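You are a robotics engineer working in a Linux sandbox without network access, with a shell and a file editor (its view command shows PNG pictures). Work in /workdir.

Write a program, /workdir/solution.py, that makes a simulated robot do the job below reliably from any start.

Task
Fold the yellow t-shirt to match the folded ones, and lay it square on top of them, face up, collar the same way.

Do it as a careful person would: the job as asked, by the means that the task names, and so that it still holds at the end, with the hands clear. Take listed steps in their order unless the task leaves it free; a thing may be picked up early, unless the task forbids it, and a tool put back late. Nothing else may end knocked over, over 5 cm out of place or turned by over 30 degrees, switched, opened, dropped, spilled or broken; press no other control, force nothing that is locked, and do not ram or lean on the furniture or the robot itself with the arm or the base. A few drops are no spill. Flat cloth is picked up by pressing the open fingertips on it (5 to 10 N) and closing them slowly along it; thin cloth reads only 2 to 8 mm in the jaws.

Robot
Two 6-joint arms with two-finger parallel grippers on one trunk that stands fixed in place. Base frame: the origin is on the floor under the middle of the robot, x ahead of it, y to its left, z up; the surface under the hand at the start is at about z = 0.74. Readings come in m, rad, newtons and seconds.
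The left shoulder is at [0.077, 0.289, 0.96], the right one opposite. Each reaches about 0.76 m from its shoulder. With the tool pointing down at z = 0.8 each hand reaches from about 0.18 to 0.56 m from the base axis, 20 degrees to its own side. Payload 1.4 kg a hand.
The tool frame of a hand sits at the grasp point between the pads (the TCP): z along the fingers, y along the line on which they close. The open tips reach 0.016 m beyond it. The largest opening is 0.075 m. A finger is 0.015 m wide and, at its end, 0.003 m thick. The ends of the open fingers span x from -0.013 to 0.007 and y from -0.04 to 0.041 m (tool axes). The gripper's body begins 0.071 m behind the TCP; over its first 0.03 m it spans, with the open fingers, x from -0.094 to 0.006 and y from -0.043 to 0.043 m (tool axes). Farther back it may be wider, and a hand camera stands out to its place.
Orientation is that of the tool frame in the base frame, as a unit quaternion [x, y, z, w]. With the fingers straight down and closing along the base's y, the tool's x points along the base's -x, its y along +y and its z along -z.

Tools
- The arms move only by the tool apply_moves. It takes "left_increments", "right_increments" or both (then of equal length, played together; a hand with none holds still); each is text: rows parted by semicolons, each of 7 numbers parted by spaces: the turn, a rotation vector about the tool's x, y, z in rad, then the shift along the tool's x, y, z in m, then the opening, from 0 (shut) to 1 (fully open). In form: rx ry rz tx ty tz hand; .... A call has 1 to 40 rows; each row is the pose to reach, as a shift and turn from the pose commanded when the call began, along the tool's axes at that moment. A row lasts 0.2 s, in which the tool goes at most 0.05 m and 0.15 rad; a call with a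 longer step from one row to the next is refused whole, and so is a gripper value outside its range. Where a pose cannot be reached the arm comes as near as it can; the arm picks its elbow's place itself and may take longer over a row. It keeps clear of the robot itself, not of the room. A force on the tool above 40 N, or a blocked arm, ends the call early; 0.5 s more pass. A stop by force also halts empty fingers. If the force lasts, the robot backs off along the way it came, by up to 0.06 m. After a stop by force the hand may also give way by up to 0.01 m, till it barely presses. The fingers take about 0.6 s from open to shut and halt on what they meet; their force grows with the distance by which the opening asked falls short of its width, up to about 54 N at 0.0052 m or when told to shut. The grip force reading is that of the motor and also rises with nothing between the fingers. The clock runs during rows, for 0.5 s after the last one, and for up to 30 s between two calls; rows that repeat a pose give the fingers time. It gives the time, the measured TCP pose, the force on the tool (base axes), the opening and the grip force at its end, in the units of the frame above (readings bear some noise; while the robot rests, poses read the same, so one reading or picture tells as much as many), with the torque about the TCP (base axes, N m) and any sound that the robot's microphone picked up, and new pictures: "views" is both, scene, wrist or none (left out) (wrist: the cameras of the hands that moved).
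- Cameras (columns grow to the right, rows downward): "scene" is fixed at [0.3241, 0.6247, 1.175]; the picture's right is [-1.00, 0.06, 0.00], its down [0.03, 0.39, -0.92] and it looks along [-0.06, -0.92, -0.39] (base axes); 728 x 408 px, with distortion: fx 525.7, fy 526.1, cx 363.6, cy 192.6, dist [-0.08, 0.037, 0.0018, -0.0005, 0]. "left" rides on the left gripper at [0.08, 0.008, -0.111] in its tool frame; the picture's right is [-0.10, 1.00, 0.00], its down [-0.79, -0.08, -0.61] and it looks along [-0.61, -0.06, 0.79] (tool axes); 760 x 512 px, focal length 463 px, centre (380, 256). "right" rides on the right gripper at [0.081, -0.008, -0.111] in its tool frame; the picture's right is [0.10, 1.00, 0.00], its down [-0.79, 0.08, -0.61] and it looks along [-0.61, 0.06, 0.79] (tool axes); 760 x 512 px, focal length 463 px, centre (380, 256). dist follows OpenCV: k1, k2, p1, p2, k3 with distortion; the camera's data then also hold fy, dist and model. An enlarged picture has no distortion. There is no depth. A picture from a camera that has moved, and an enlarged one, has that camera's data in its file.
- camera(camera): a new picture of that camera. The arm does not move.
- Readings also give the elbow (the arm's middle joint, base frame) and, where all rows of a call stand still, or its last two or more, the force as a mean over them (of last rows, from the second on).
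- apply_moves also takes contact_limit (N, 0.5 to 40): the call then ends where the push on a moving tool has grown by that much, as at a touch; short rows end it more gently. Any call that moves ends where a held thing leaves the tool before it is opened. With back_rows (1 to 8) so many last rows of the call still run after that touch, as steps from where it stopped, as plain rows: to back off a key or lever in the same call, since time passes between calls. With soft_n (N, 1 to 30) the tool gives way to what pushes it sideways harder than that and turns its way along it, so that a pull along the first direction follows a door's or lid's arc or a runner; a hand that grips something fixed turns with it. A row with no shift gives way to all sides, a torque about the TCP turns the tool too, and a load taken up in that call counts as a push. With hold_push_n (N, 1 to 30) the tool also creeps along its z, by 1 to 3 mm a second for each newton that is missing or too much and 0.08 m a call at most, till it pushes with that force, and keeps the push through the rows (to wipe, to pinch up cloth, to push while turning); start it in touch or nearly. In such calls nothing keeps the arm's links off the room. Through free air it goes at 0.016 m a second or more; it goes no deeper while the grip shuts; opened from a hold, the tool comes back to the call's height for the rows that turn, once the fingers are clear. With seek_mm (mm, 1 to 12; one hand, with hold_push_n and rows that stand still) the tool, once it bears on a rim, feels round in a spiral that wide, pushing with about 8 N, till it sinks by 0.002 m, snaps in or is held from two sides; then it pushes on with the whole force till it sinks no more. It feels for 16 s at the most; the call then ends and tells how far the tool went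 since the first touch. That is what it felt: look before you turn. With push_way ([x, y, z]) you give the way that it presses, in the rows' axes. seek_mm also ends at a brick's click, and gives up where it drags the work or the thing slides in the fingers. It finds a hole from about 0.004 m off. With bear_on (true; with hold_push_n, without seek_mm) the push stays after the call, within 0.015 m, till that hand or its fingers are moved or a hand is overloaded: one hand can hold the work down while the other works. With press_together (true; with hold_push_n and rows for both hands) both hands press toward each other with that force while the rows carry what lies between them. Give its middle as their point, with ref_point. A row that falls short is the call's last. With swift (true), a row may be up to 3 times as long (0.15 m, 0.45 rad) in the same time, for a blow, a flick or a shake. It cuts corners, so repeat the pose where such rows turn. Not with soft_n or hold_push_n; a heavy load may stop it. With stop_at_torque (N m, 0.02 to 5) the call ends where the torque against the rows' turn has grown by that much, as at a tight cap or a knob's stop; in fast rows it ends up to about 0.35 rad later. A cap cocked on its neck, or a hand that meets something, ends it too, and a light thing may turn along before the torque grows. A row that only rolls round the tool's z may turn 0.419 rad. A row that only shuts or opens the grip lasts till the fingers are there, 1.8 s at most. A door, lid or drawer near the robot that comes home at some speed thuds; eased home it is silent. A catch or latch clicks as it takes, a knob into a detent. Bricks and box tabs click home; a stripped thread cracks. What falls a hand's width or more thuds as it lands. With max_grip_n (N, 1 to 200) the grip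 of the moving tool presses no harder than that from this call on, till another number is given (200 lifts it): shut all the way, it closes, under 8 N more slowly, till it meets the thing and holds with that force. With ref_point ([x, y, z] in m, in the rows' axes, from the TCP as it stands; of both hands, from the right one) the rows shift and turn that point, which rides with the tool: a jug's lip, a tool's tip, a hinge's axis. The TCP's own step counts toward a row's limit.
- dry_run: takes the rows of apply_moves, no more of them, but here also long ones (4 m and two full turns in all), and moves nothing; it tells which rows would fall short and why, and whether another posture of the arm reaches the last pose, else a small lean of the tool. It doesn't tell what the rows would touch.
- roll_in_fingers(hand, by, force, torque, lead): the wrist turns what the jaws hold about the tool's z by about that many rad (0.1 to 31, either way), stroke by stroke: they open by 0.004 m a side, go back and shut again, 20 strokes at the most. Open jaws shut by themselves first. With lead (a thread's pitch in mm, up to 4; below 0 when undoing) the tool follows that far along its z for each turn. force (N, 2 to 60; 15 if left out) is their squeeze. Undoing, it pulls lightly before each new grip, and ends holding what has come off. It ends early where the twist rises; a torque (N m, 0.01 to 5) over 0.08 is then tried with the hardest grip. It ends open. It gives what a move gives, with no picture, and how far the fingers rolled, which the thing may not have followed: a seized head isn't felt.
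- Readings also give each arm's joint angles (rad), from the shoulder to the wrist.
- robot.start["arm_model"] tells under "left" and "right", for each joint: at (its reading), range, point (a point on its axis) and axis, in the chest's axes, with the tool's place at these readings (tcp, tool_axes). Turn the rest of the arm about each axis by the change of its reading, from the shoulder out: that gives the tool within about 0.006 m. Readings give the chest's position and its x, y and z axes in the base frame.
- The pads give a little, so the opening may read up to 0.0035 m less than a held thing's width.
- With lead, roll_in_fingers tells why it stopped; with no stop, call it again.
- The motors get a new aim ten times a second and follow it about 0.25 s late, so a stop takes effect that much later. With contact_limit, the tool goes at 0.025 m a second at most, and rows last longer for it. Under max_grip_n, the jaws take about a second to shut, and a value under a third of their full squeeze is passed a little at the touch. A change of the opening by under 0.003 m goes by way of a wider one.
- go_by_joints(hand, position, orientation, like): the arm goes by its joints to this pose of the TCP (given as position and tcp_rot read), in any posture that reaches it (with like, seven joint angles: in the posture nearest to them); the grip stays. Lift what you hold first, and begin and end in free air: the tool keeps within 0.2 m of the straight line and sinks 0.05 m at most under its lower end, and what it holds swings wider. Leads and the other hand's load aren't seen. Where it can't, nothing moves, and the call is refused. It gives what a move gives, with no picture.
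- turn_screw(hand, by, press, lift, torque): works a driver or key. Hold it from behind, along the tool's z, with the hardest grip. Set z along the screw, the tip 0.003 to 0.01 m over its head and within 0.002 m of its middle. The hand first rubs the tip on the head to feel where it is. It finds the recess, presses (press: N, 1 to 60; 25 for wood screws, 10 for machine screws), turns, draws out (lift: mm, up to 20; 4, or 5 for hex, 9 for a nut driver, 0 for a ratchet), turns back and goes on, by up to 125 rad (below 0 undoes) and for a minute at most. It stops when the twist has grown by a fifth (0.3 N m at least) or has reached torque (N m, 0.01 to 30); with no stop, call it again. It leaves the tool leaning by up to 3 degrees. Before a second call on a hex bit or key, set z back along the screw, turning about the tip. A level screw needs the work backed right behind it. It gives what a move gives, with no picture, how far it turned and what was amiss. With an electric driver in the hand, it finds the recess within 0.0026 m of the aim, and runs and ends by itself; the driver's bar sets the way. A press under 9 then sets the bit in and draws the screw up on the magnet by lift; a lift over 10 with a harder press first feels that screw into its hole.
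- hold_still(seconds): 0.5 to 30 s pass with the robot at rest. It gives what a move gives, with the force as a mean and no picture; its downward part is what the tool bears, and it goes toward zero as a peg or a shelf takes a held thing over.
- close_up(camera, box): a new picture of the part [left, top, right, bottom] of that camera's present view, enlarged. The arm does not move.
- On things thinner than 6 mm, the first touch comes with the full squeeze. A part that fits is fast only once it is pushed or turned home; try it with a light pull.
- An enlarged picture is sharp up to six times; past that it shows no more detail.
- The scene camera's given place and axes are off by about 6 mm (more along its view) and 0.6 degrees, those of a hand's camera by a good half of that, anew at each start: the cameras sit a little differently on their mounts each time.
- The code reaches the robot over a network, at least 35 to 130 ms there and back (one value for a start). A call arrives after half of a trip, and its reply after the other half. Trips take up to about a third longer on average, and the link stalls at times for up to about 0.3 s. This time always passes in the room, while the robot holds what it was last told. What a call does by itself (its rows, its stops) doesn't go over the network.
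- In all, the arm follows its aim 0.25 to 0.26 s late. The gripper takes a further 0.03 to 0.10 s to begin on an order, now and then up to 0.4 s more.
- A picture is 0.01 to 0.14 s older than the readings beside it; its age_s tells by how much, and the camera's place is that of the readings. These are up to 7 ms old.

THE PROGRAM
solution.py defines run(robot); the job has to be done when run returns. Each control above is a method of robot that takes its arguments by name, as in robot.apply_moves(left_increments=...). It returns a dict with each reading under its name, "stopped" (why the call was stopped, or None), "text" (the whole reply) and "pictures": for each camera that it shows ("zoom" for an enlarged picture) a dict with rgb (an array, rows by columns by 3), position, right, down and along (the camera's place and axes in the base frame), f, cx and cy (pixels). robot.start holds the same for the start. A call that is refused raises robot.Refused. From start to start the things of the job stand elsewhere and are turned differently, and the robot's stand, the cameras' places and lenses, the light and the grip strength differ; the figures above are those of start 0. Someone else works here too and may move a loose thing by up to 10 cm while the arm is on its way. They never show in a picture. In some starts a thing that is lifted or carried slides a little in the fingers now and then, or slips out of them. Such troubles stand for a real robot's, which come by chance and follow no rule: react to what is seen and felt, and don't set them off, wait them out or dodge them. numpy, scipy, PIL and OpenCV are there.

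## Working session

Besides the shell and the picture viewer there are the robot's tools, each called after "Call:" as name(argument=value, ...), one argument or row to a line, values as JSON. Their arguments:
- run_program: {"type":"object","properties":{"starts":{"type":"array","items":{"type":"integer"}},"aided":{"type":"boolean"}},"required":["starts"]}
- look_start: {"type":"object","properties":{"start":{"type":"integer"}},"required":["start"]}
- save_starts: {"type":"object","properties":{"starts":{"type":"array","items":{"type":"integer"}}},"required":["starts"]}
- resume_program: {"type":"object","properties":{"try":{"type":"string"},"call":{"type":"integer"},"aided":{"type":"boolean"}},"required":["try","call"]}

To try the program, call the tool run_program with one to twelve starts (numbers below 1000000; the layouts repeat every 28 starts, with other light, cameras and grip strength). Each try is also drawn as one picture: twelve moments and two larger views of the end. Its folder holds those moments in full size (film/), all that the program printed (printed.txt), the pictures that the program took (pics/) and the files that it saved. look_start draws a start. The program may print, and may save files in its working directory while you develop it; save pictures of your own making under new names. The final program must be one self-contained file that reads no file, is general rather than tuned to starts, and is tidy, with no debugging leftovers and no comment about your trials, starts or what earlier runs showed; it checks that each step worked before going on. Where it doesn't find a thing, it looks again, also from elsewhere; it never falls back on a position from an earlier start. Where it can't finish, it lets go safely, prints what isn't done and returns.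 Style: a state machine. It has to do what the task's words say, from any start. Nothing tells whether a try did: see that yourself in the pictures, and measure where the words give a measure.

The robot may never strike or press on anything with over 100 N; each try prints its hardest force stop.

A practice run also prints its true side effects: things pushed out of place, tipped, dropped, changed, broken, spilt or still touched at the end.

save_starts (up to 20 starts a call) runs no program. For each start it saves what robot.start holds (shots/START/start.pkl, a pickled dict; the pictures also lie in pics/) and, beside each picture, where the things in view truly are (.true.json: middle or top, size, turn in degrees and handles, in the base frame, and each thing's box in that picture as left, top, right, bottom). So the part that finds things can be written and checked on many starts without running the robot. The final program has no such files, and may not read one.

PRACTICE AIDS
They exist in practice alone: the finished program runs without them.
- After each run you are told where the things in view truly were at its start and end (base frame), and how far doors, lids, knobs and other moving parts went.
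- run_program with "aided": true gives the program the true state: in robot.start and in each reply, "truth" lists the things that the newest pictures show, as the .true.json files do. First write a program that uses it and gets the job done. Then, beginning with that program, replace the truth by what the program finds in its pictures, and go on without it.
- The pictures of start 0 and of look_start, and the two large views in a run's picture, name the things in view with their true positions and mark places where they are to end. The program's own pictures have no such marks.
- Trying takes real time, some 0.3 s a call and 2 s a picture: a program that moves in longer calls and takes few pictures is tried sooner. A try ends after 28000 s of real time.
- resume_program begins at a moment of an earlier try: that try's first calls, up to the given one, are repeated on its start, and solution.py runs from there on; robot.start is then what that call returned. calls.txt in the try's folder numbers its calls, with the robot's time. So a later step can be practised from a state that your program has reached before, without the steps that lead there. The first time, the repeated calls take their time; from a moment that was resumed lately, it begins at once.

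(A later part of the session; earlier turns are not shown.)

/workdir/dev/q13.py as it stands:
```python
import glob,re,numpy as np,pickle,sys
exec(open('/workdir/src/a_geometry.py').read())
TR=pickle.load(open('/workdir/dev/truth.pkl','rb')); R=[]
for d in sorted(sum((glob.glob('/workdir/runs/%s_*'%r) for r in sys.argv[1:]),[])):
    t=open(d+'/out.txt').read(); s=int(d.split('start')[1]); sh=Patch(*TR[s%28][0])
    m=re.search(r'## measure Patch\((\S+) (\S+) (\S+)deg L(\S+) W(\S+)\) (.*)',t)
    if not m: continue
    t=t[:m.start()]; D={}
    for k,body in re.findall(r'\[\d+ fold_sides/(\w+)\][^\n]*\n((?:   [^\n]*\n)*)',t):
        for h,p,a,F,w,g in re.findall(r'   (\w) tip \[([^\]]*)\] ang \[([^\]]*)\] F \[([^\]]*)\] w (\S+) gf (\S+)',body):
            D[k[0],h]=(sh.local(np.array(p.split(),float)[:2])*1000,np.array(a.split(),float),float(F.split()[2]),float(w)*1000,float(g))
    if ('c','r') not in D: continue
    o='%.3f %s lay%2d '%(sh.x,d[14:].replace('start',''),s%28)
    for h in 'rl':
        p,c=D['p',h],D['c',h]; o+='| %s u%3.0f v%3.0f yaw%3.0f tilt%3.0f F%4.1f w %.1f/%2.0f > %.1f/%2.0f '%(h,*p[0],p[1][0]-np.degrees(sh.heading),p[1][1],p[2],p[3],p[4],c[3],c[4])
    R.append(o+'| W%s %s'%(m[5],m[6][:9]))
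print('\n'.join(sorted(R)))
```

```bash
cd /workdir && python3 dev/tv.py 020; python3 dev/q13.py 020; python3 dev/q15.py 020; for d in runs/020_*; do echo $d; grep '^##' $d/out.txt | grep -v shirt\ Patch | cut -c1-130; done
```

```text
0.179 020_2199 lay15 | r u 58 v 77 yaw  3 tilt-15 F 8.9 w 2.7/58 > 2.7/58 | l u386 v 66 yaw  5 tilt 25 F 9.3 w 2.7/58 > 2.4/58 | W0.150 over 0.4 
0.179 020_2227 lay15 | r u 57 v 75 yaw  4 tilt-15 F 9.8 w 3.0/58 > 2.6/58 | l u382 v 69 yaw  6 tilt 25 F 8.0 w 2.9/58 > 2.9/58 | W0.156 over 0.0 
0.180 020_2210 lay26 | r u 53 v 73 yaw  8 tilt-14 F12.2 w 3.1/56 > 2.9/54 | l u385 v 73 yaw 11 tilt 22 F10.1 w 3.0/54 > 2.9/55 | W0.146 over 0.1 
0.181 020_2195 lay11 | r u 48 v 71 yaw -5 tilt-15 F11.6 w 3.1/45 > 3.0/44 | l u377 v 69 yaw 14 tilt 25 F 9.2 w 2.7/59 > 2.8/59 | W0.155 over 0.0 
0.187 020_2196 lay12 | r u 38 v 65 yaw -1 tilt-18 F10.1 w 3.8/52 > 3.4/52 | l u388 v 60 yaw  8 tilt 27 F 7.3 w 3.0/41 > 2.9/41 | W0.154 over 0.1 
0.210 020_2204 lay20 | r u 30 v 68 yaw -2 tilt-14 F 9.1 w 3.1/50 > 3.0/48 | l u384 v 56 yaw -2 tilt 29 F12.1 w 4.8/ 7 > 3.2/50 | W0.170 over 0.2 
0.221 020_2194 lay10 | r u 29 v 74 yaw  1 tilt-14 F10.4 w 3.1/53 > 3.1/53 | l u378 v 74 yaw  1 tilt 28 F10.2 w 3.0/40 > 3.1/40 | W0.160 over 0.1 
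0.221 020_2222 lay10 | r u 25 v 70 yaw  1 tilt-15 F11.6 w 3.3/46 > 3.2/45 | l u381 v 72 yaw  1 tilt 28 F 9.3 w 2.4/53 > 2.4/53 | W0.157 over 0.2 
0.245 020_2198 lay14 | r u 24 v 64 yaw -3 tilt -5 F 9.2 w 3.0/51 > 3.1/51 | l u379 v 48 yaw -9 tilt 46 F11.6 w 2.9/51 > 2.8/51 | W0.168 over 0.3 
0.257 020_2208 lay24 | r u 16 v 68 yaw -4 tilt -6 F13.1 w 5.5/ 5 > 3.0/50 | l u372 v 69 yaw -8 tilt 40 F11.0 w 3.1/50 > 3.0/50 | W0.161 over 0.0 
0.265 020_2197 lay13 | r u 10 v 68 yaw -1 tilt -9 F10.9 w 2.2/52 > 2.2/53 | l u364 v 67 yaw -1 tilt 31 F 8.1 w 2.5/52 > 2.4/52 | W0.164 over 0.7 
0.293 020_2211 lay27 | r u 33 v 75 yaw-13 tilt -9 F12.0 w 3.7/39 > 3.5/38 | l u384 v 71 yaw-20 tilt 47 F10.8 w 2.8/60 > 2.7/60 | W0.160 over 0.0 
    020_2204  lay20 W0.170 | u-10 v  4 from right  89 F12.2 w 4.8/34 > 4.6/34 | stack 0.433 0.382  19.3 | final 0.015 0.007  7.3 L0.203 W0.173 over 2.4 0.66
    020_2198  lay14 W0.168 | u -0 v -3 from right  81 F10.1 w 4.8/41 > 4.7/41 | stack 0.345 0.240   5.7 | final 0.002 0.010  4.7 L0.209 W0.173 over 0.2 0.69
    020_2211  lay27 W0.160 | u  2 v -1 from right  79 F 9.5 w 5.7/51 > 5.3/50 | stack 0.459 0.327   2.0 | final 0.004 0.007  2.7 L0.199 W0.165 over 0.0 0.73
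    020_2222  lay10 W0.157 | u -3 v -1 from right  78 F 9.5 w 5.8/50 > 5.5/48 | stack 0.285 0.371  15.1 | final 0.009 0.002 -1.0 L0.206 W0.167 over 0.0 0.73
    020_2194  lay10 W0.160 | u -3 v -2 from right  78 F 9.7 w 6.1/41 > 5.6/40 | stack 0.283 0.371  15.0 | final 0.010 0.001  1.9 L0.211 W0.174 over 0.1 0.77
    020_2208  lay24 W0.161 | u -3 v  1 from right  82 F10.6 w 6.1/37 > 5.7/36 | stack 0.459 0.348   2.0 | final -0.001 -0.007  1.0 L0.198 W0.167 over 0.0 0.68
    020_2197  lay13 W0.164 | u -3 v -1 from right  81 F 8.5 w 6.1/44 > 5.9/41 | stack 0.436 0.347  -3.1 | final 0.013 -0.002 -1.6 L0.205 W0.169 over 0.0 0.69
    020_2195  lay11 W0.155 | u -5 v  0 from right  78 F 8.4 w 5.7/52 > 5.8/52 | stack 0.370 0.303  -9.0 | final 0.004 -0.008 -0.7 L0.217 W0.169 over 1.2 0.44
    020_2227  lay15 W0.156 | u -7 v  4 from right  82 F12.2 w 6.8/47 > 6.0/46 | stack 0.323 0.390  23.7 | final 0.006 0.002  0.7 L0.208 W0.166 over 0.0 0.69
    020_2199  lay15 W0.150 | u -6 v  2 from right  77 F12.1 w 6.7/43 > 6.2/53 | stack 0.324 0.391  23.2 | final 0.012 -0.001 -0.5 L0.202 W0.154 over 0.0 0.74
    020_2210  lay26 W0.146 | u -6 v  6 from right  79 F 9.9 w 6.9/49 > 6.8/49 | stack 0.317 0.420  -4.5 | final 0.009 -0.013 -2.0 L0.197 W0.156 over 0.0 0.50
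    020_2196  lay12 W0.154 | u -4 v  0 from right  77 F10.4 w 7.3/44 > 7.2/42 | stack 0.394 0.336  13.4 | final 0.006 -0.001  0.4 L0.206 W0.158 over 0.0 0.80
runs/020_start2194
## stack Patch(0.283 0.371 15.0deg L0.207 W0.171) over 0.0 calls [6, 7, 8]
## moved? shirt False 0.0 0.0
## measure Patch(0.428 0.052 6.8deg L0.423 W0.160) over 0.1 calls [17, 18, 19, 20]
## moved? stack False 0.0 0.0
## moved? shirt False 0.0 0.0
## final Patch(0.010 0.001 1.9deg L0.211 W0.174) over 0.1 calls [32, 33, 34]
## moved? stack False 0.0 0.0
## likeness 0.7784
## PRINT Done: the shirt lies folded on the stack.
runs/020_start2195
## stack Patch(0.370 0.303 -9.0deg L0.204 W0.170) over 0.0 calls [6, 7, 8]
## moved? shirt False 0.0 0.0
## measure Patch(0.374 0.050 1.4deg L0.414 W0.155) over 0.0 calls [18, 19, 20, 21]
## moved? stack False 0.0 0.0
## moved? shirt False 0.0 0.0
## final Patch(0.004 -0.008 -0.7deg L0.217 W0.169) over 1.2 calls [32, 33, 34]
## moved? stack False 0.1 0.0
## likeness 0.4496
## PRINT Done: the shirt lies folded on the stack.
runs/020_start2196
## stack Patch(0.394 0.336 13.4deg L0.204 W0.171) over 0.0 calls [6, 7, 8]
## moved? shirt False 0.0 0.0
## measure Patch(0.391 0.050 3.2deg L0.420 W0.154) over 0.1 calls [17, 18, 19, 20]
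## moved? stack False 0.0 0.0
## moved? shirt False 0.0 0.0
## final Patch(0.006 -0.001 0.4deg L0.206 W0.158) over 0.0 calls [31, 32, 33]
## moved? stack False 0.0 0.0
## likeness 0.8088
## PRINT Done: the shirt lies folded on the stack.
runs/020_start2197
## stack Patch(0.436 0.347 -3.1deg L0.204 W0.171) over 0.0 calls [6, 7, 8]
## moved? shirt False 0.0 0.0
## measure Patch(0.448 0.042 5.5deg L0.422 W0.164) over 0.7 calls [17, 18, 19, 20]
## moved? stack False 0.0 0.0
## moved? shirt False 0.0 0.0
## final Patch(0.013 -0.002 -1.6deg L0.205 W0.169) over 0.0 calls [31, 32, 33]
## moved? stack False 0.2 0.0
## likeness 0.6976
## PRINT Done: the shirt lies folded on the stack.
runs/020_start2198
## stack Patch(0.345 0.240 5.7deg L0.205 W0.171) over 0.0 calls [6, 7, 8]
## moved? shirt False 0.1 0.0
## measure Patch(0.436 0.014 2.1deg L0.421 W0.168) over 0.3 calls [17, 18, 19, 20]
## moved? stack False 0.0 0.0
## moved? shirt False 0.0 0.0
## final Patch(0.002 0.010 4.7deg L0.209 W0.173) over 0.2 calls [31, 32, 33]
## moved? stack False 0.0 0.0
## likeness 0.6948
## PRINT Done: the shirt lies folded on the stack.
runs/020_start2199
## stack Patch(0.324 0.391 23.2deg L0.205 W0.171) over 0.0 calls [6, 7, 8]
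## moved? shirt False 0.0 0.0
## measure Patch(0.383 0.051 2.2deg L0.423 W0.150) over 0.4 calls [17, 18, 19, 20]
## moved? stack False 0.0 0.0
## moved? shirt False 0.0 0.0
## final Patch(0.012 -0.001 -0.5deg L0.202 W0.154) over 0.0 calls [31, 32, 33]
## moved? stack False 0.0 0.0
## likeness 0.7453
## PRINT Done: the shirt lies folded on the stack.
runs/020_start2204
## stack Patch(0.433 0.382 19.3deg L0.205 W0.173) over 0.0 calls [6, 7, 8]
## moved? shirt False 0.0 0.0
## measure Patch(0.422 0.051 0.4deg L0.423 W0.170) over 0.2 calls [17, 18, 19, 20]
## moved? stack False 0.0 0.0
## moved? shirt False 0.0 0.0
## final Patch(0.015 0.007 7.3deg L0.203 W0.173) over 2.4 calls [31, 32, 33]
## moved? stack False 0.5 0.0
## likeness 0.6609
## PRINT Done: the shirt lies folded on the stack.
runs/020_start2208
## stack Patch(0.459 0.348 2.0deg L0.202 W0.170) over 0.0 calls [6, 7, 8]
## moved? shirt False 0.0 0.0
## measure Patch(0.459 0.049 1.0deg L0.425 W0.161) over 0.0 calls [17, 18, 19, 20]
## moved? stack False 0.0 0.0
## moved? shirt False 0.0 0.0
## final Patch(-0.001 -0.007 1.0deg L0.198 W0.167) over 0.0 calls [32, 33, 34]
## moved? stack False 0.1 0.0
## likeness 0.6865
## PRINT Done: the shirt lies folded on the stack.
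runs/020_start2210
## stack Patch(0.317 0.420 -4.5deg L0.204 W0.170) over 0.0 calls [6, 7, 8]
## moved? shirt False 0.0 0.0
## measure Patch(0.384 0.045 3.2deg L0.423 W0.146) over 0.1 calls [18, 19, 20, 21]
## moved? stack False 0.0 0.0
## moved? shirt False 0.0 0.0
## final Patch(0.009 -0.013 -2.0deg L0.197 W0.156) over 0.0 calls [32, 33, 34]
## moved? stack False 1.3 0.0
## likeness 0.5012
## PRINT Done: the shirt lies folded on the stack.
runs/020_start2211
## stack Patch(0.459 0.327 2.0deg L0.205 W0.171) over 0.0 calls [6, 7, 8]
## moved? shirt False 0.0 0.0
## measure Patch(0.501 0.049 2.4deg L0.425 W0.160) over 0.0 calls [17, 18, 19, 20]
## moved? stack False 0.0 0.0
## moved? shirt False 0.0 0.0
## final Patch(0.004 0.007 2.7deg L0.199 W0.165) over 0.0 calls [31, 32, 33]
## moved? stack False 0.1 0.0
## likeness 0.7331
## PRINT Done: the shirt lies folded on the stack.
runs/020_start2222
## stack Patch(0.285 0.371 15.1deg L0.208 W0.170) over 0.0 calls [6, 7, 8]
## moved? shirt False 0.0 0.0
## measure Patch(0.425 0.046 6.8deg L0.424 W0.157) over 0.2 calls [17, 18, 19, 20]
## moved? stack False 0.0 0.0
## moved? shirt False 0.0 0.0
## final Patch(0.009 0.002 -1.0deg L0.206 W0.167) over 0.0 calls [32, 33, 34]
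## moved? stack False 0.0 0.0
## likeness 0.7304
## PRINT Done: the shirt lies folded on the stack.
runs/020_start2227
## stack Patch(0.323 0.390 23.7deg L0.205 W0.172) over 0.0 calls [6, 7, 8]
## moved? shirt False 0.0 0.0
## measure Patch(0.382 0.049 2.6deg L0.419 W0.156) over 0.0 calls [17, 18, 19, 20]
## moved? stack False 0.0 0.0
## moved? shirt False 0.0 0.0
## final Patch(0.006 0.002 0.7deg L0.208 W0.166) over 0.0 calls [31, 32, 33]
## moved? stack False 0.0 0.0
## likeness 0.6982
## PRINT Done: the shirt lies folded on the stack.
```

View /workdir/dev/m.png

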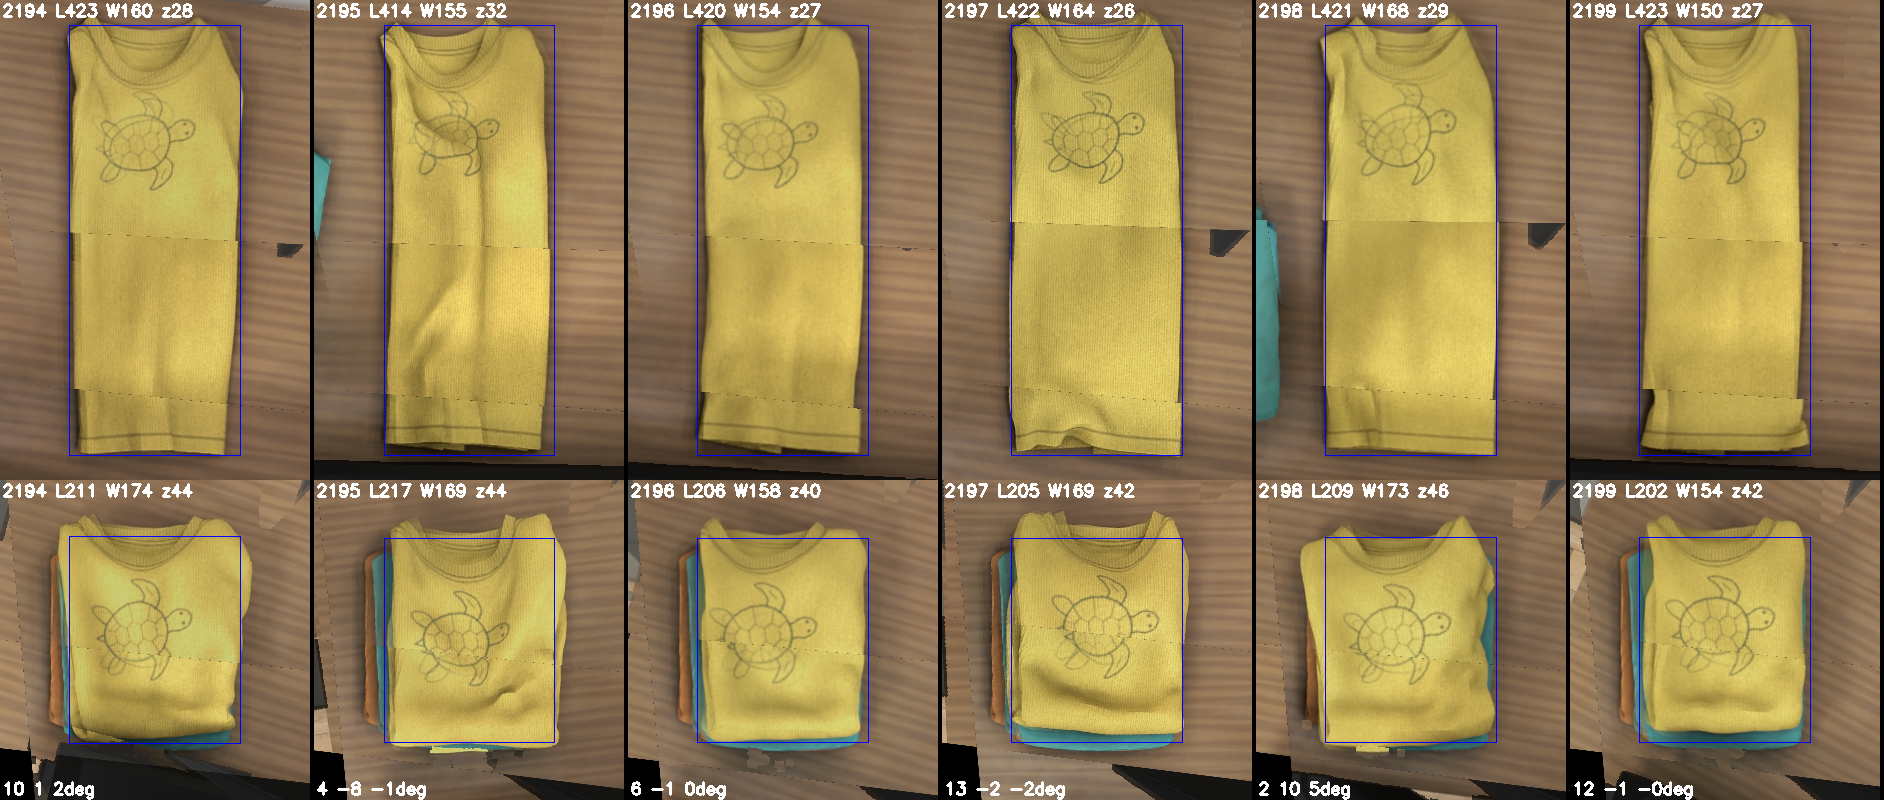

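View /workdir/dev/m2.png

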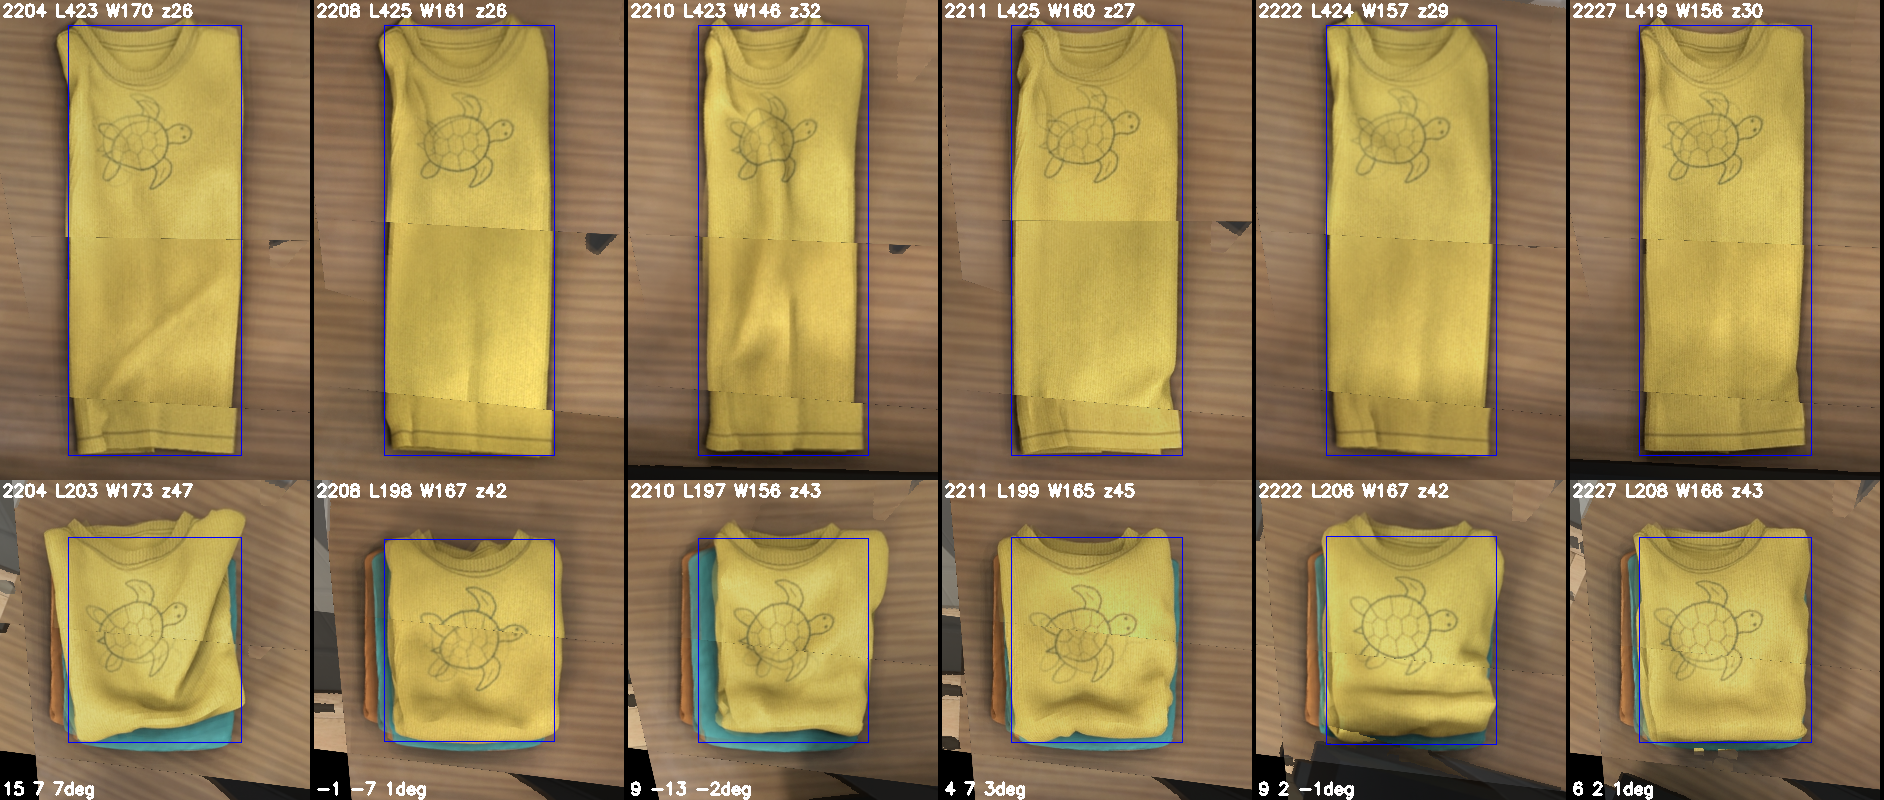

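View /workdir/runs/020_start2204/film.png

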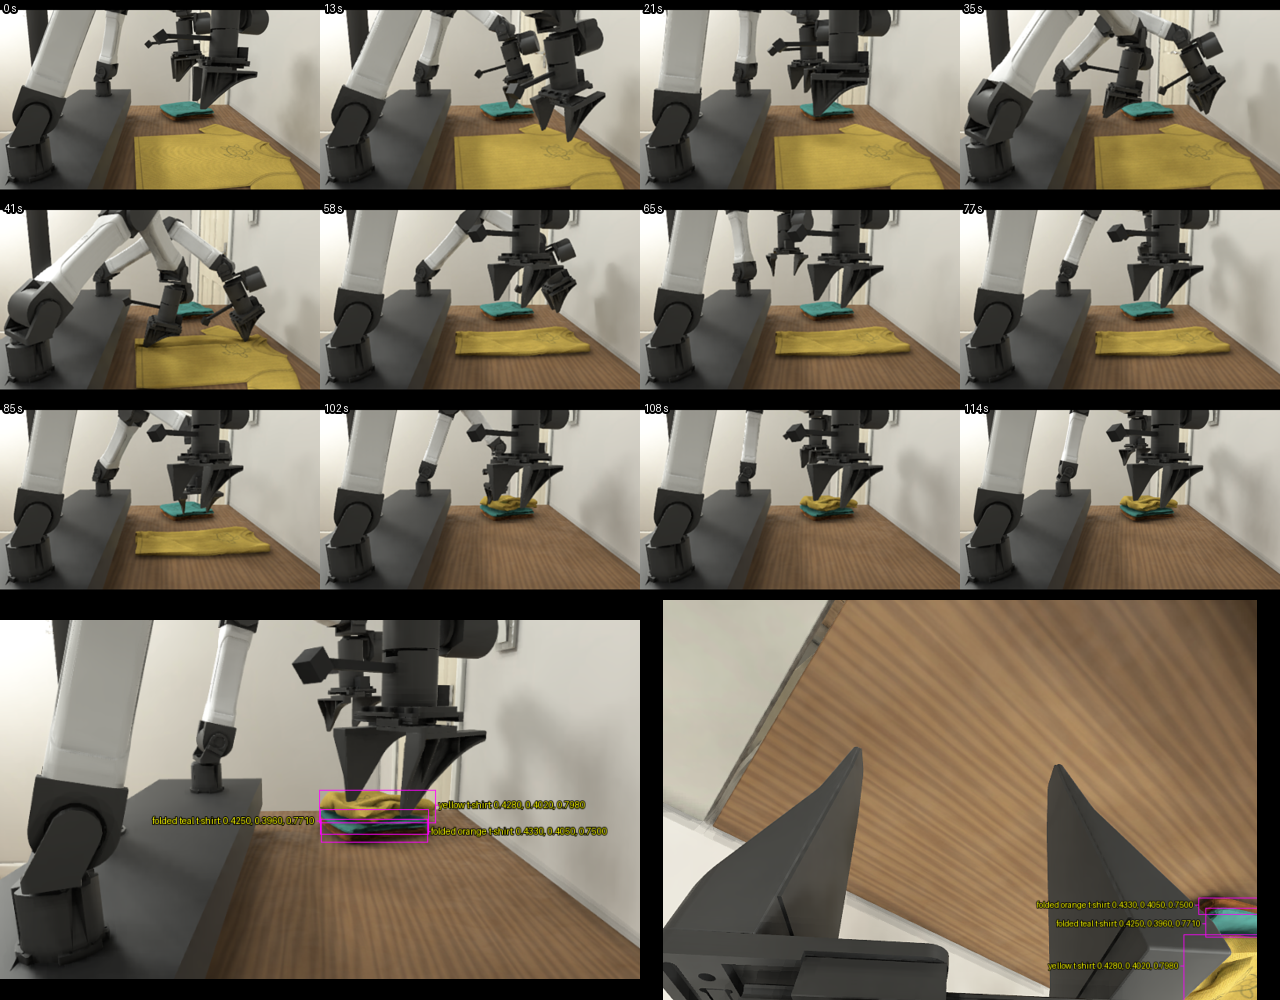

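```bash
cd /workdir && cp -r src old/src_020 && cat runs/020_start2204/out.txt | cut -c1-200 | sed -n 1,200p | grep -v truth | sed -n 10,90p; ls runs/020_start2204/film runs/020_start2204/pics | head -60
```

```text
[8 look/travel] t=29.1 real=6 
## stack Patch(0.433 0.382 19.3deg L0.205 W0.173) over 0.0 calls [6, 7, 8]
[9 fold_sides/travel] t=34.9 real=8 
## moved? shirt False 0.0 0.0
[10 fold_sides/press_and_close] t=37.0 real=1 
   l tip [0.584 0.051 0.772] ang [ 2. 29. -0.] F [-3.5  2.3  2.5] w 0.0348 gf 0
   r tip [0.236 0.032 0.77 ] ang [  3. -14.   0.] F [ 0.3 -0.6  2.9] w 0.0352 gf 0
[11 fold_sides/press_and_close] t=38.7 real=29 
   l tip [0.587 0.05  0.743] ang [ 3. 29.  0.] F [-9.6  6.  10.9] w 0.0348 gf 0
   r tip [0.234 0.031 0.735] ang [  3. -14.  -0.] F [-1.9 -5.   8.1] w 0.0348 gf 0
[12 fold_sides/press_and_close] t=40.5 real=66 
   l tip [0.588 0.05  0.743] ang [ 3. 29.  0.] F [-7.5  5.  12.9] w 0.0048 gf 7
   r tip [0.234 0.033 0.735] ang [  3. -14.   0.] F [-1.  -1.5  9. ] w 0.0031 gf 49
[13 fold_sides/press_and_close] t=41.3 real=25 
   l tip [0.588 0.049 0.743] ang [ 3. 29.  0.] F [-5.3  3.6 12.1] w 0.0048 gf 7
   r tip [0.234 0.033 0.735] ang [  3. -14.   0.] F [-0.3 -2.7  9.1] w 0.0031 gf 50
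[14 fold_sides/carry] t=52.2 real=206 
   l tip [0.576 0.128 0.756] ang [ 4. 24.  1.] F [ 1.1 -1.5  2. ] w 0.0032 gf 50
   r tip [0.231 0.104 0.756] ang [  3. -12.   6.] F [-4.1 -8.7  0.7] w 0.0030 gf 48
[15 fold_sides/let_go] t=54.8 real=42 
   l tip [0.582 0.127 0.828] ang [ 2. 27. -0.] F [ 0.4  0.2 -3.3] w 0.0353 gf 0
   r tip [0.229 0.108 0.829] ang [  2. -11.   8.] F [ 0.5 -0.1 -2.5] w 0.0352 gf 0
[16 inspect/travel] t=58.2 real=3 
[17 look/travel] t=62.3 real=6 
[18 look/travel] t=65.3 real=5 
[19 look/travel] t=69.5 real=7 
[20 look/travel] t=71.6 real=5 
## measure Patch(0.422 0.051 0.4deg L0.423 W0.170) over 0.2 calls [17, 18, 19, 20]
[21 look/travel] t=75.1 real=5 
[22 look/travel] t=77.0 real=4 
[23 look/travel] t=81.0 real=7 
## moved? stack False 0.0 0.0
[24 lay_on_stack/travel] t=85.2 real=7 
## moved? shirt False 0.0 0.0
[25 lay_on_stack/press_and_close] t=86.8 real=1 
   l tip [0.415 0.052 0.781] ang [-90.   1.  -0.] F [ 0.6 -0.7  2.8] w 0.0750 gf 0
[26 lay_on_stack/press_and_close] t=88.7 real=23 
   l tip [0.415 0.053 0.743] ang [-90.   0.  -0.] F [ 0.5  1.4 11.6] w 0.0749 gf 0
[27 lay_on_stack/press_and_close] t=91.3 real=94 
   l tip [0.412 0.055 0.742] ang [-89.  -0.  -1.] F [-3.9  2.3 12.4] w 0.0048 gf 35
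[28 lay_on_stack/press_and_close] t=92.1 real=24 
   l tip [0.412 0.055 0.742] ang [-89.  -0.  -1.] F [-3.8  2.5 12.2] w 0.0048 gf 34
[29 lay_on_stack/carry] t=101.7 real=302 
   l tip [0.362 0.361 0.795] ang [-71.  -1.  -4.] F [ 6.3  2.1 -1.6] w 0.0046 gf 34
[30 lay_on_stack/let_go] t=104.0 real=47 
   l tip [0.37  0.358 0.879] ang [-71.  -0.  -1.] F [ 0.3  0.7 -2.4] w 0.0398 gf 0
[31 look/travel] t=108.3 real=6 
[32 look/travel] t=110.2 real=4 
[33 look/travel] t=114.3 real=5 
## final Patch(0.015 0.007 7.3deg L0.203 W0.173) over 2.4 calls [31, 32, 33]
## moved? stack False 0.5 0.0
## likeness 0.6609
## PRINT Done: the shirt lies folded on the stack.
runs/020_start2204/film:
00_0s.png
01_13s.png
02_21s.png
03_35s.png
04_41s.png
05_58s.png
06_65s.png
07_77s.png
08_85s.png
09_102s.png
10_108s.png
11_114s.png

runs/020_start2204/pics:
000_left.json
000_left.png
000_right.json
000_right.png
000_scene.json
000_scene.png
002_left.json
002_left.png
002_right.json
002_right.png
004_left.json
004_left.png
004_right.json
004_right.png
007_left.json
007_left.png
007_right.json
007_right.png
009_left.json
009_left.png
009_right.json
009_right.png
012_left.json
012_left.png
012_right.json
012_right.png
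015_left.json
015_left.png
017_left.json
017_left.png
019_left.json
019_left.png
022_left.json
022_left.png
022_right.json
022_right.png
041_left.json
041_left.png
043_left.json
043_left.png
046_left.json
046_left.png
048_left.json
048_left.png
051_left.json
```

```bash
cd /workdir && cat > dev/side.py <<'EOF'
import sys, glob, cv2, numpy as np
run = sys.argv[1]
tiles = []
for d in sorted(glob.glob(f'runs/{run}_*')):
    fs = sorted(glob.glob(d + '/pics/*_left.png'))
    im = cv2.imread(fs[-1])
    im = cv2.resize(im, None, fx=0.62, fy=0.62, interpolation=cv2.INTER_AREA)
    cv2.putText(im, d[-4:], (5, 20), 0, 0.6, (255, 255, 255), 2)
    tiles.append(im)
while len(tiles) % 4: tiles.append(tiles[0] * 0)
cv2.imwrite('dev/side.png', np.vstack([np.hstack(tiles[i:i + 4]) for i in range(0, len(tiles), 4)]))
EOF
python3 dev/side.py 020; ls dev
```

```text
ab.py
build.sh
cal.py
cal16.pkl
clr.py
col.npy
col.py
col2.py
e1.py
e2.py
e3.py
e4.py
fake.py
fake2.py
fake3.py
feas.py
feas.txt
fitcol.py
fitcol2.py
fitcol3.py
geo.py
hooks.py
kin.py
lib0.py
lib1.py
m.png
m2.png
m3.png
mont.py
obs.py
ov.py
ov0.png
ov1.png
ov2.png
ov2.py
ov3.png
ov4.png
ov5.png
q1.py
q10.py
q11.py
q12.py
q13.py
q14.py
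q15.py
q2.py
q3.py
q4.py
q5.py
q6.py
q7.py
q8.py
q9.py
side.png
side.py
sim.py
t1.py
t2.py
t3.py
t4.py
t5.py
t6.py
truth.pkl
tv.py
v1.py
v14.py
v15.py
v16.py
v17.py
v18.py
v2.py
```

View /workdir/dev/side.png

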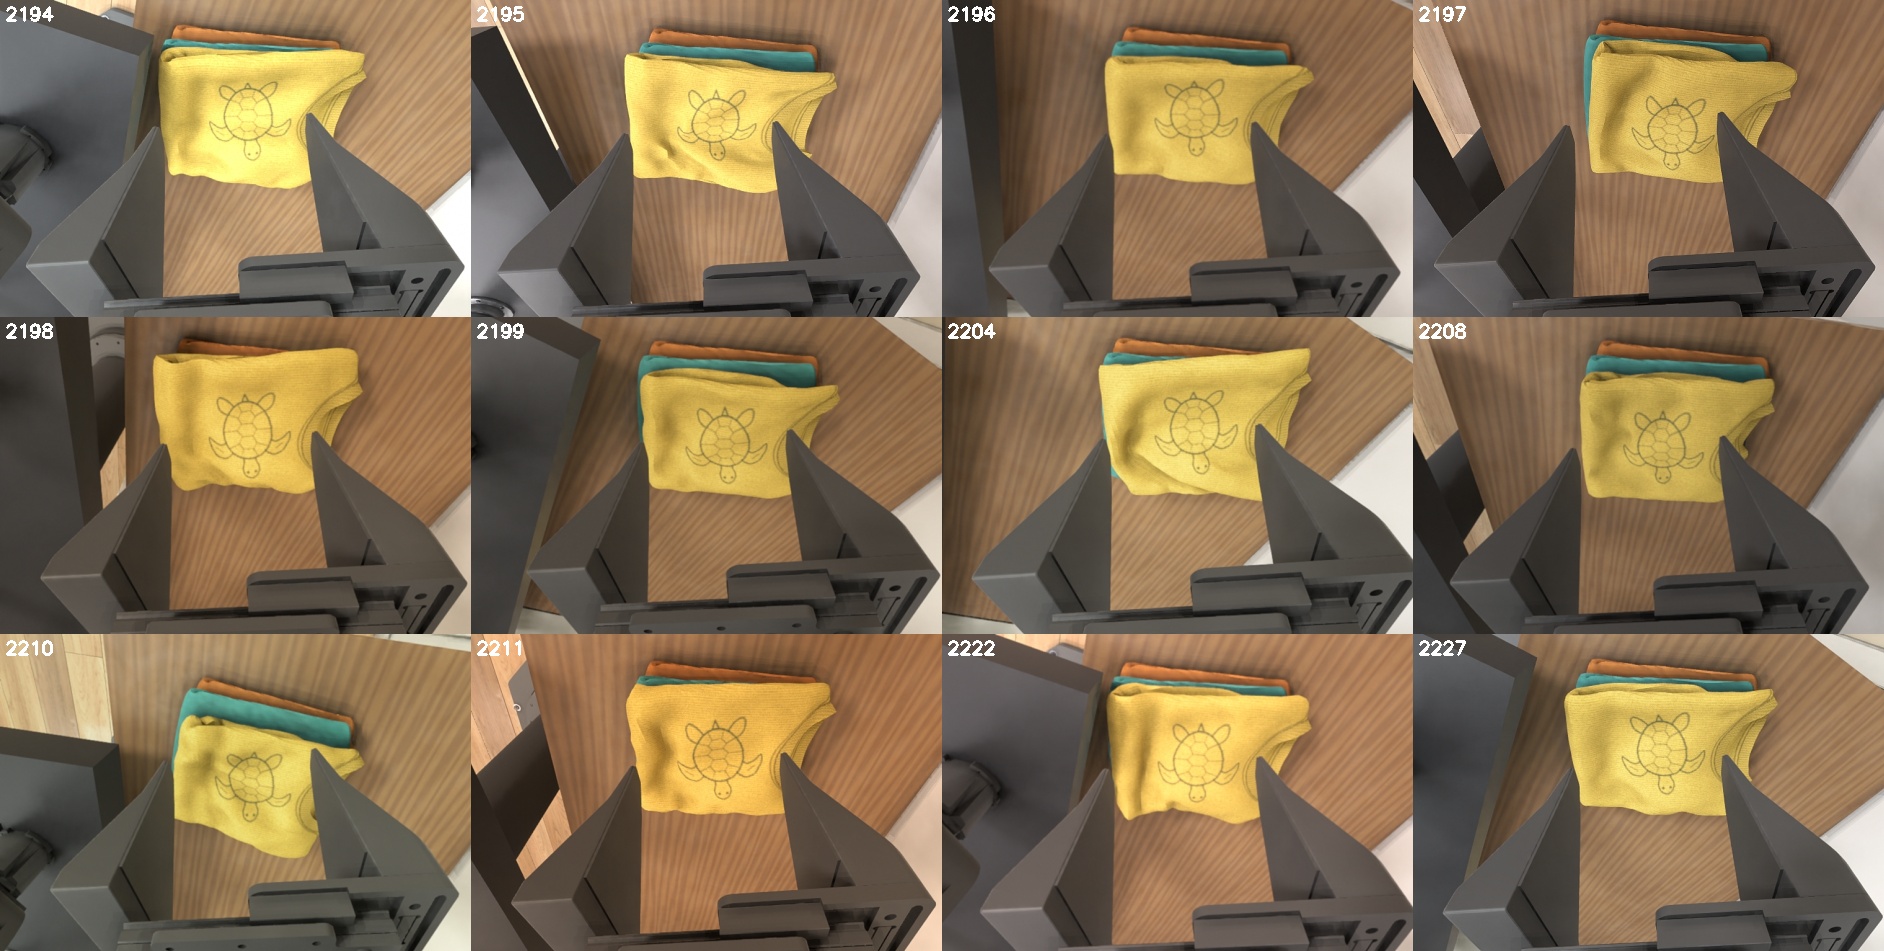

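```bash
cd /workdir && cat dev/v18.py; echo ------; cat dev/q13.py; echo -----; cat dev/q15.py; echo ----; tail -5 runs/020_start2222/calls.txt | cut -c1-200; grep truth runs/020_start2222/out.txt | tail -2 | cut -c1-400; ls runs | tail -30; cat dev/tv.py
```

```text
def variant(s):
    global NEAREST_HEM
    if s >= 2128: NEAREST_HEM = 0.0
------
import glob,re,numpy as np,pickle,sys
exec(open('/workdir/src/a_geometry.py').read())
TR=pickle.load(open('/workdir/dev/truth.pkl','rb')); R=[]
for d in sorted(sum((glob.glob('/workdir/runs/%s_*'%r) for r in sys.argv[1:]),[])):
    t=open(d+'/out.txt').read(); s=int(d.split('start')[1]); sh=Patch(*TR[s%28][0])
    m=re.search(r'## measure Patch\((\S+) (\S+) (\S+)deg L(\S+) W(\S+)\) (.*)',t)
    if not m: continue
    t=t[:m.start()]; D={}
    for k,body in re.findall(r'\[\d+ fold_sides/(\w+)\][^\n]*\n((?:   [^\n]*\n)*)',t):
        for h,p,a,F,w,g in re.findall(r'   (\w) tip \[([^\]]*)\] ang \[([^\]]*)\] F \[([^\]]*)\] w (\S+) gf (\S+)',body):
            D[k[0],h]=(sh.local(np.array(p.split(),float)[:2])*1000,np.array(a.split(),float),float(F.split()[2]),float(w)*1000,float(g))
    if ('c','r') not in D: continue
    o='%.3f %s lay%2d '%(sh.x,d[14:].replace('start',''),s%28)
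    for h in 'rl':
        p,c=D['p',h],D['c',h]; o+='| %s u%3.0f v%3.0f yaw%3.0f tilt%3.0f F%4.1f w %.1f/%2.0f > %.1f/%2.0f '%(h,*p[0],p[1][0]-np.degrees(sh.heading),p[1][1],p[2],p[3],p[4],c[3],c[4])
    R.append(o+'| W%s %s'%(m[5],m[6][:9]))
print('\n'.join(sorted(R)))
-----
import glob,re,numpy as np,pickle,sys
exec(open('/workdir/src/a_geometry.py').read())
BAD={1009,1015,1018,1022,1023,501,430,449,455,458,462,2031,2054,2059,2087,2154}
import os
if os.path.exists('/workdir/dev/bad.txt'): BAD|=set(map(int,open('/workdir/dev/bad.txt').read().split()))
R=[]
for d in sorted(sum((glob.glob('/workdir/runs/%s_*'%r) for r in sys.argv[1:]),[])):
    t=open(d+'/out.txt').read(); s=int(d.split('start')[1])
    f=re.search(r'## final Patch\((\S+) (\S+) (\S+)deg L(\S+) W(\S+)\) (.*)',t)
    if not f or "'double': True" in t: continue
    lk=re.search(r'likeness (\S+)',t)
    t=t[:f.start()]; m=list(re.finditer(r'## measure Patch\((\S+) (\S+) (\S+)deg L(\S+) W(\S+)\) (.*)',t))[-1]; st=Patch(float(m[1]),float(m[2]),np.radians(float(m[3])),float(m[4]),float(m[5]))
    S=re.findall(r'## stack Patch\((\S+) (\S+) (\S+)deg',t)[-1]
    t=t[m.end():]; D={}
    for k,body in re.findall(r'\[\d+ \w+/(\w+)\][^\n]*\n((?:   [^\n]*\n)*)',t):
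        for h,p,a,F,w,g in re.findall(r'   (\w) tip \[([^\]]*)\] ang \[([^\]]*)\] F \[([^\]]*)\] w (\S+) gf (\S+)',body):
            D[k[0],h]=(st.local(np.array(p.split(),float)[:2])*1000,np.array(a.split(),float),float(F.split()[2]),float(w)*1000,float(g))
    if ('p','r') in D or ('p','l') not in D: continue
    p,c=D['p','l'],D['c','l']
    R.append((c[3]-20/c[4],'%s %-9s lay%2d W%s | u%3.0f v%3.0f from right %3.0f F%4.1f w %.1f/%2.0f > %.1f/%2.0f | stack %s %s %5s | final %s %s %4s L%s W%s %s %s'%('BAD' if s in BAD else '   ',d[14:].replace('start',''),s%28,m[5],*p[0],p[0][1]+st.width*500,p[2],p[3],p[4],c[3],c[4],*S,*f.groups()[:5],f[6][:8],lk[1][:4] if lk else '')))
print('\n'.join(r[1] for r in sorted(R)))
----
62 106.2 s apply_moves
63 106.4 s dry_run
64 108.0 s apply_moves
65 108.4 s dry_run
66 111.8 s apply_moves
   truth {'centre': [0.285, 0.369, 0.799], 'corners': [[0.176, 0.423, 0.813], [0.216, 0.271, 0.795], [0.412, 0.317, 0.789], [0.384, 0.474, 0.78]], 'top_z': 0.824}
   truth {'centre': [0.291, 0.37, 0.771], 'yaw': -76.0}
017_start2031
017_start2033
017_start2036
017_start2040
017_start2041
018_start2054
018_start2055
018_start2056
018_start2059
018_start2065
018_start2066
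018_start2069
018_start2070
018_start2087
018_start2143
018_start2154
018_start2171
019_start2033
020_start2194
020_start2195
020_start2196
020_start2197
020_start2198
020_start2199
020_start2204
020_start2208
020_start2210
020_start2211
020_start2222
020_start2227
"""tv.py run [starts] : top-view mosaics of every look group of a run"""
import sys,glob,pickle,re,os
exec(''.join(open('/workdir/src/'+f).read() for f in ('a_geometry.py','b_arms.py','c_vision.py')))
TR=pickle.load(open('/workdir/dev/truth.pkl','rb'))
def load(d,n):
    L=pickle.load(open(f'{d}/r{n:03d}.pkl','rb'))
    for p in L['pictures'].values(): p['rgb']=cv2.imdecode(p['rgb'],-1)
    return L
def views(d,ns,arms):
    V=[]
    for n in ns:
        L=load(d,n)
        for h in SIDES:
            if h in L['pictures']:
                v=View(arms[h],L,L['pictures'][h]); v.rgb=L['pictures'][h]['rgb']; V.append(v)
    return V
def getarms(d):
    L=load(d,0); arms={n:Arm(n,L) for n in SIDES}
    if os.path.exists(d+'/errors.pkl'):
        for n,e in pickle.load(open(d+'/errors.pkl','rb')).items(): arms[n].errors=e
    return arms
def mosaic(V,patch,z,half=(0.16,0.16),res=0.001):
    G=np.stack(np.meshgrid(np.arange(half[0],-half[0],-res),np.arange(half[1],-half[1],-res),indexing='ij'),-1)@patch.axes+patch.at(0)
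    out=np.zeros(G.shape[:2]+(3,),np.float32); W=np.zeros(G.shape[:2],np.float32)+1e-12
    for v in V:
        place,axes=v.camera(v.arm.errors); seen=(G-place[:2])@axes[:2]+(z-place[2])*axes[2]
        px=np.clip(seen[...,:2]/np.maximum(seen[...,2:],1e-3)*v.focal+v.centre,-5,5000).astype(np.float32)
        lab=cv2.remap(v.labels,px[...,0],px[...,1],cv2.INTER_NEAREST,borderValue=0); im=cv2.remap(v.rgb,px[...,0],px[...,1],cv2.INTER_LINEAR).astype(np.float32)
        g=(np.abs(np.log((v.rgb[...,0]+2.)/(v.rgb[...,2]+2.)))<0.3)&(v.rgb.max(-1)<140); g[:256]=0
        wb=np.median(v.rgb[g],0); im*=wb.mean()/wb; y=v.rgb[v.labels==YELLOW]
        if len(y): im*=200/np.median(y[:,0]*wb.mean()/wb[0])
        w=np.where(lab==0,1e-9,np.exp(-np.linalg.norm(G-place[:2],axis=-1)/0.008*0.3)+1e-8); out+=im*w[...,None]; W+=w
    return np.clip(out/W[...,None],0,255).astype(np.uint8)[...,::-1].copy()
def groups(d):
    G=[]
    for l in open(d+'/out.txt'):
        m=re.match(r'## (measure|final|stack) Patch\((\S+) (\S+) (\S+)deg L(\S+) W(\S+)\).*calls (.*)',l)
        if m: G.append((m[1],eval(m[7]),Patch(float(m[2]),float(m[3]),np.radians(float(m[4])),float(m[5]),float(m[6]))))
    return G
def truths(d,n):
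    T=load(d,n).get('truth')
    if not T: return None
    T=T['things'] if isinstance(T,dict) else T
    return ([t for t in T if 'yellow' in t['name']]+[None])[0]
if __name__=='__main__':
    run=sys.argv[1]; ds=[f'/workdir/runs/{run}_start{s}' for s in sys.argv[2:]] or sorted(glob.glob(f'/workdir/runs/{run}_start*'),key=lambda d:int(d.split('start')[1]))
    cols=[]
    for d in ds:
        arms=getarms(d); tiles=[]; S=None
        for kind,ns,p in groups(d):
            if kind=='stack': S=p; continue
            V=views(d,ns,arms); long=p.length>0.3; half=(0.24 if long else 0.16,0.155)
            im=mosaic(V,S if kind=='final' else p,STACK_TOP+0.015 if kind=='final' else TABLE+(0.01 if long else 0.02),half)
            c=np.array([half[1],half[0]])*1000; l=0.43 if long else S.length
            cv2.rectangle(im,(c-[S.width*500,l*500]).astype(int),(c+[S.width*500,l*500]).astype(int),(255,0,0),1)
            t=truths(d,ns[-1]); cv2.putText(im,'%s L%.0f W%.0f %s'%(d.split('start')[1],p.length*1000,p.width*1000,'z%.0f'%((t['top_z']-(STACK_TOP if kind=='final' else TABLE))*1000) if t else ''),(2,16),0,0.55,(255,255,255),2)
            if kind=='final': cv2.putText(im,'%.0f %.0f %.0fdeg'%(p.x*1000,p.y*1000,np.degrees(p.heading)),(2,im.shape[0]-6),0,0.55,(255,255,255),2)
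            tiles.append(im)
        if tiles: cols.append(np.vstack(tiles))
    H=max(c.shape[0] for c in cols); cols=[np.pad(c,((0,H-c.shape[0]),(0,4),(0,0))) for c in cols]
    for k in range(0,len(cols),6): cv2.imwrite('/workdir/dev/m%s.png'%('' if k==0 else k//6+1),np.hstack(cols[k:k+6]))
```

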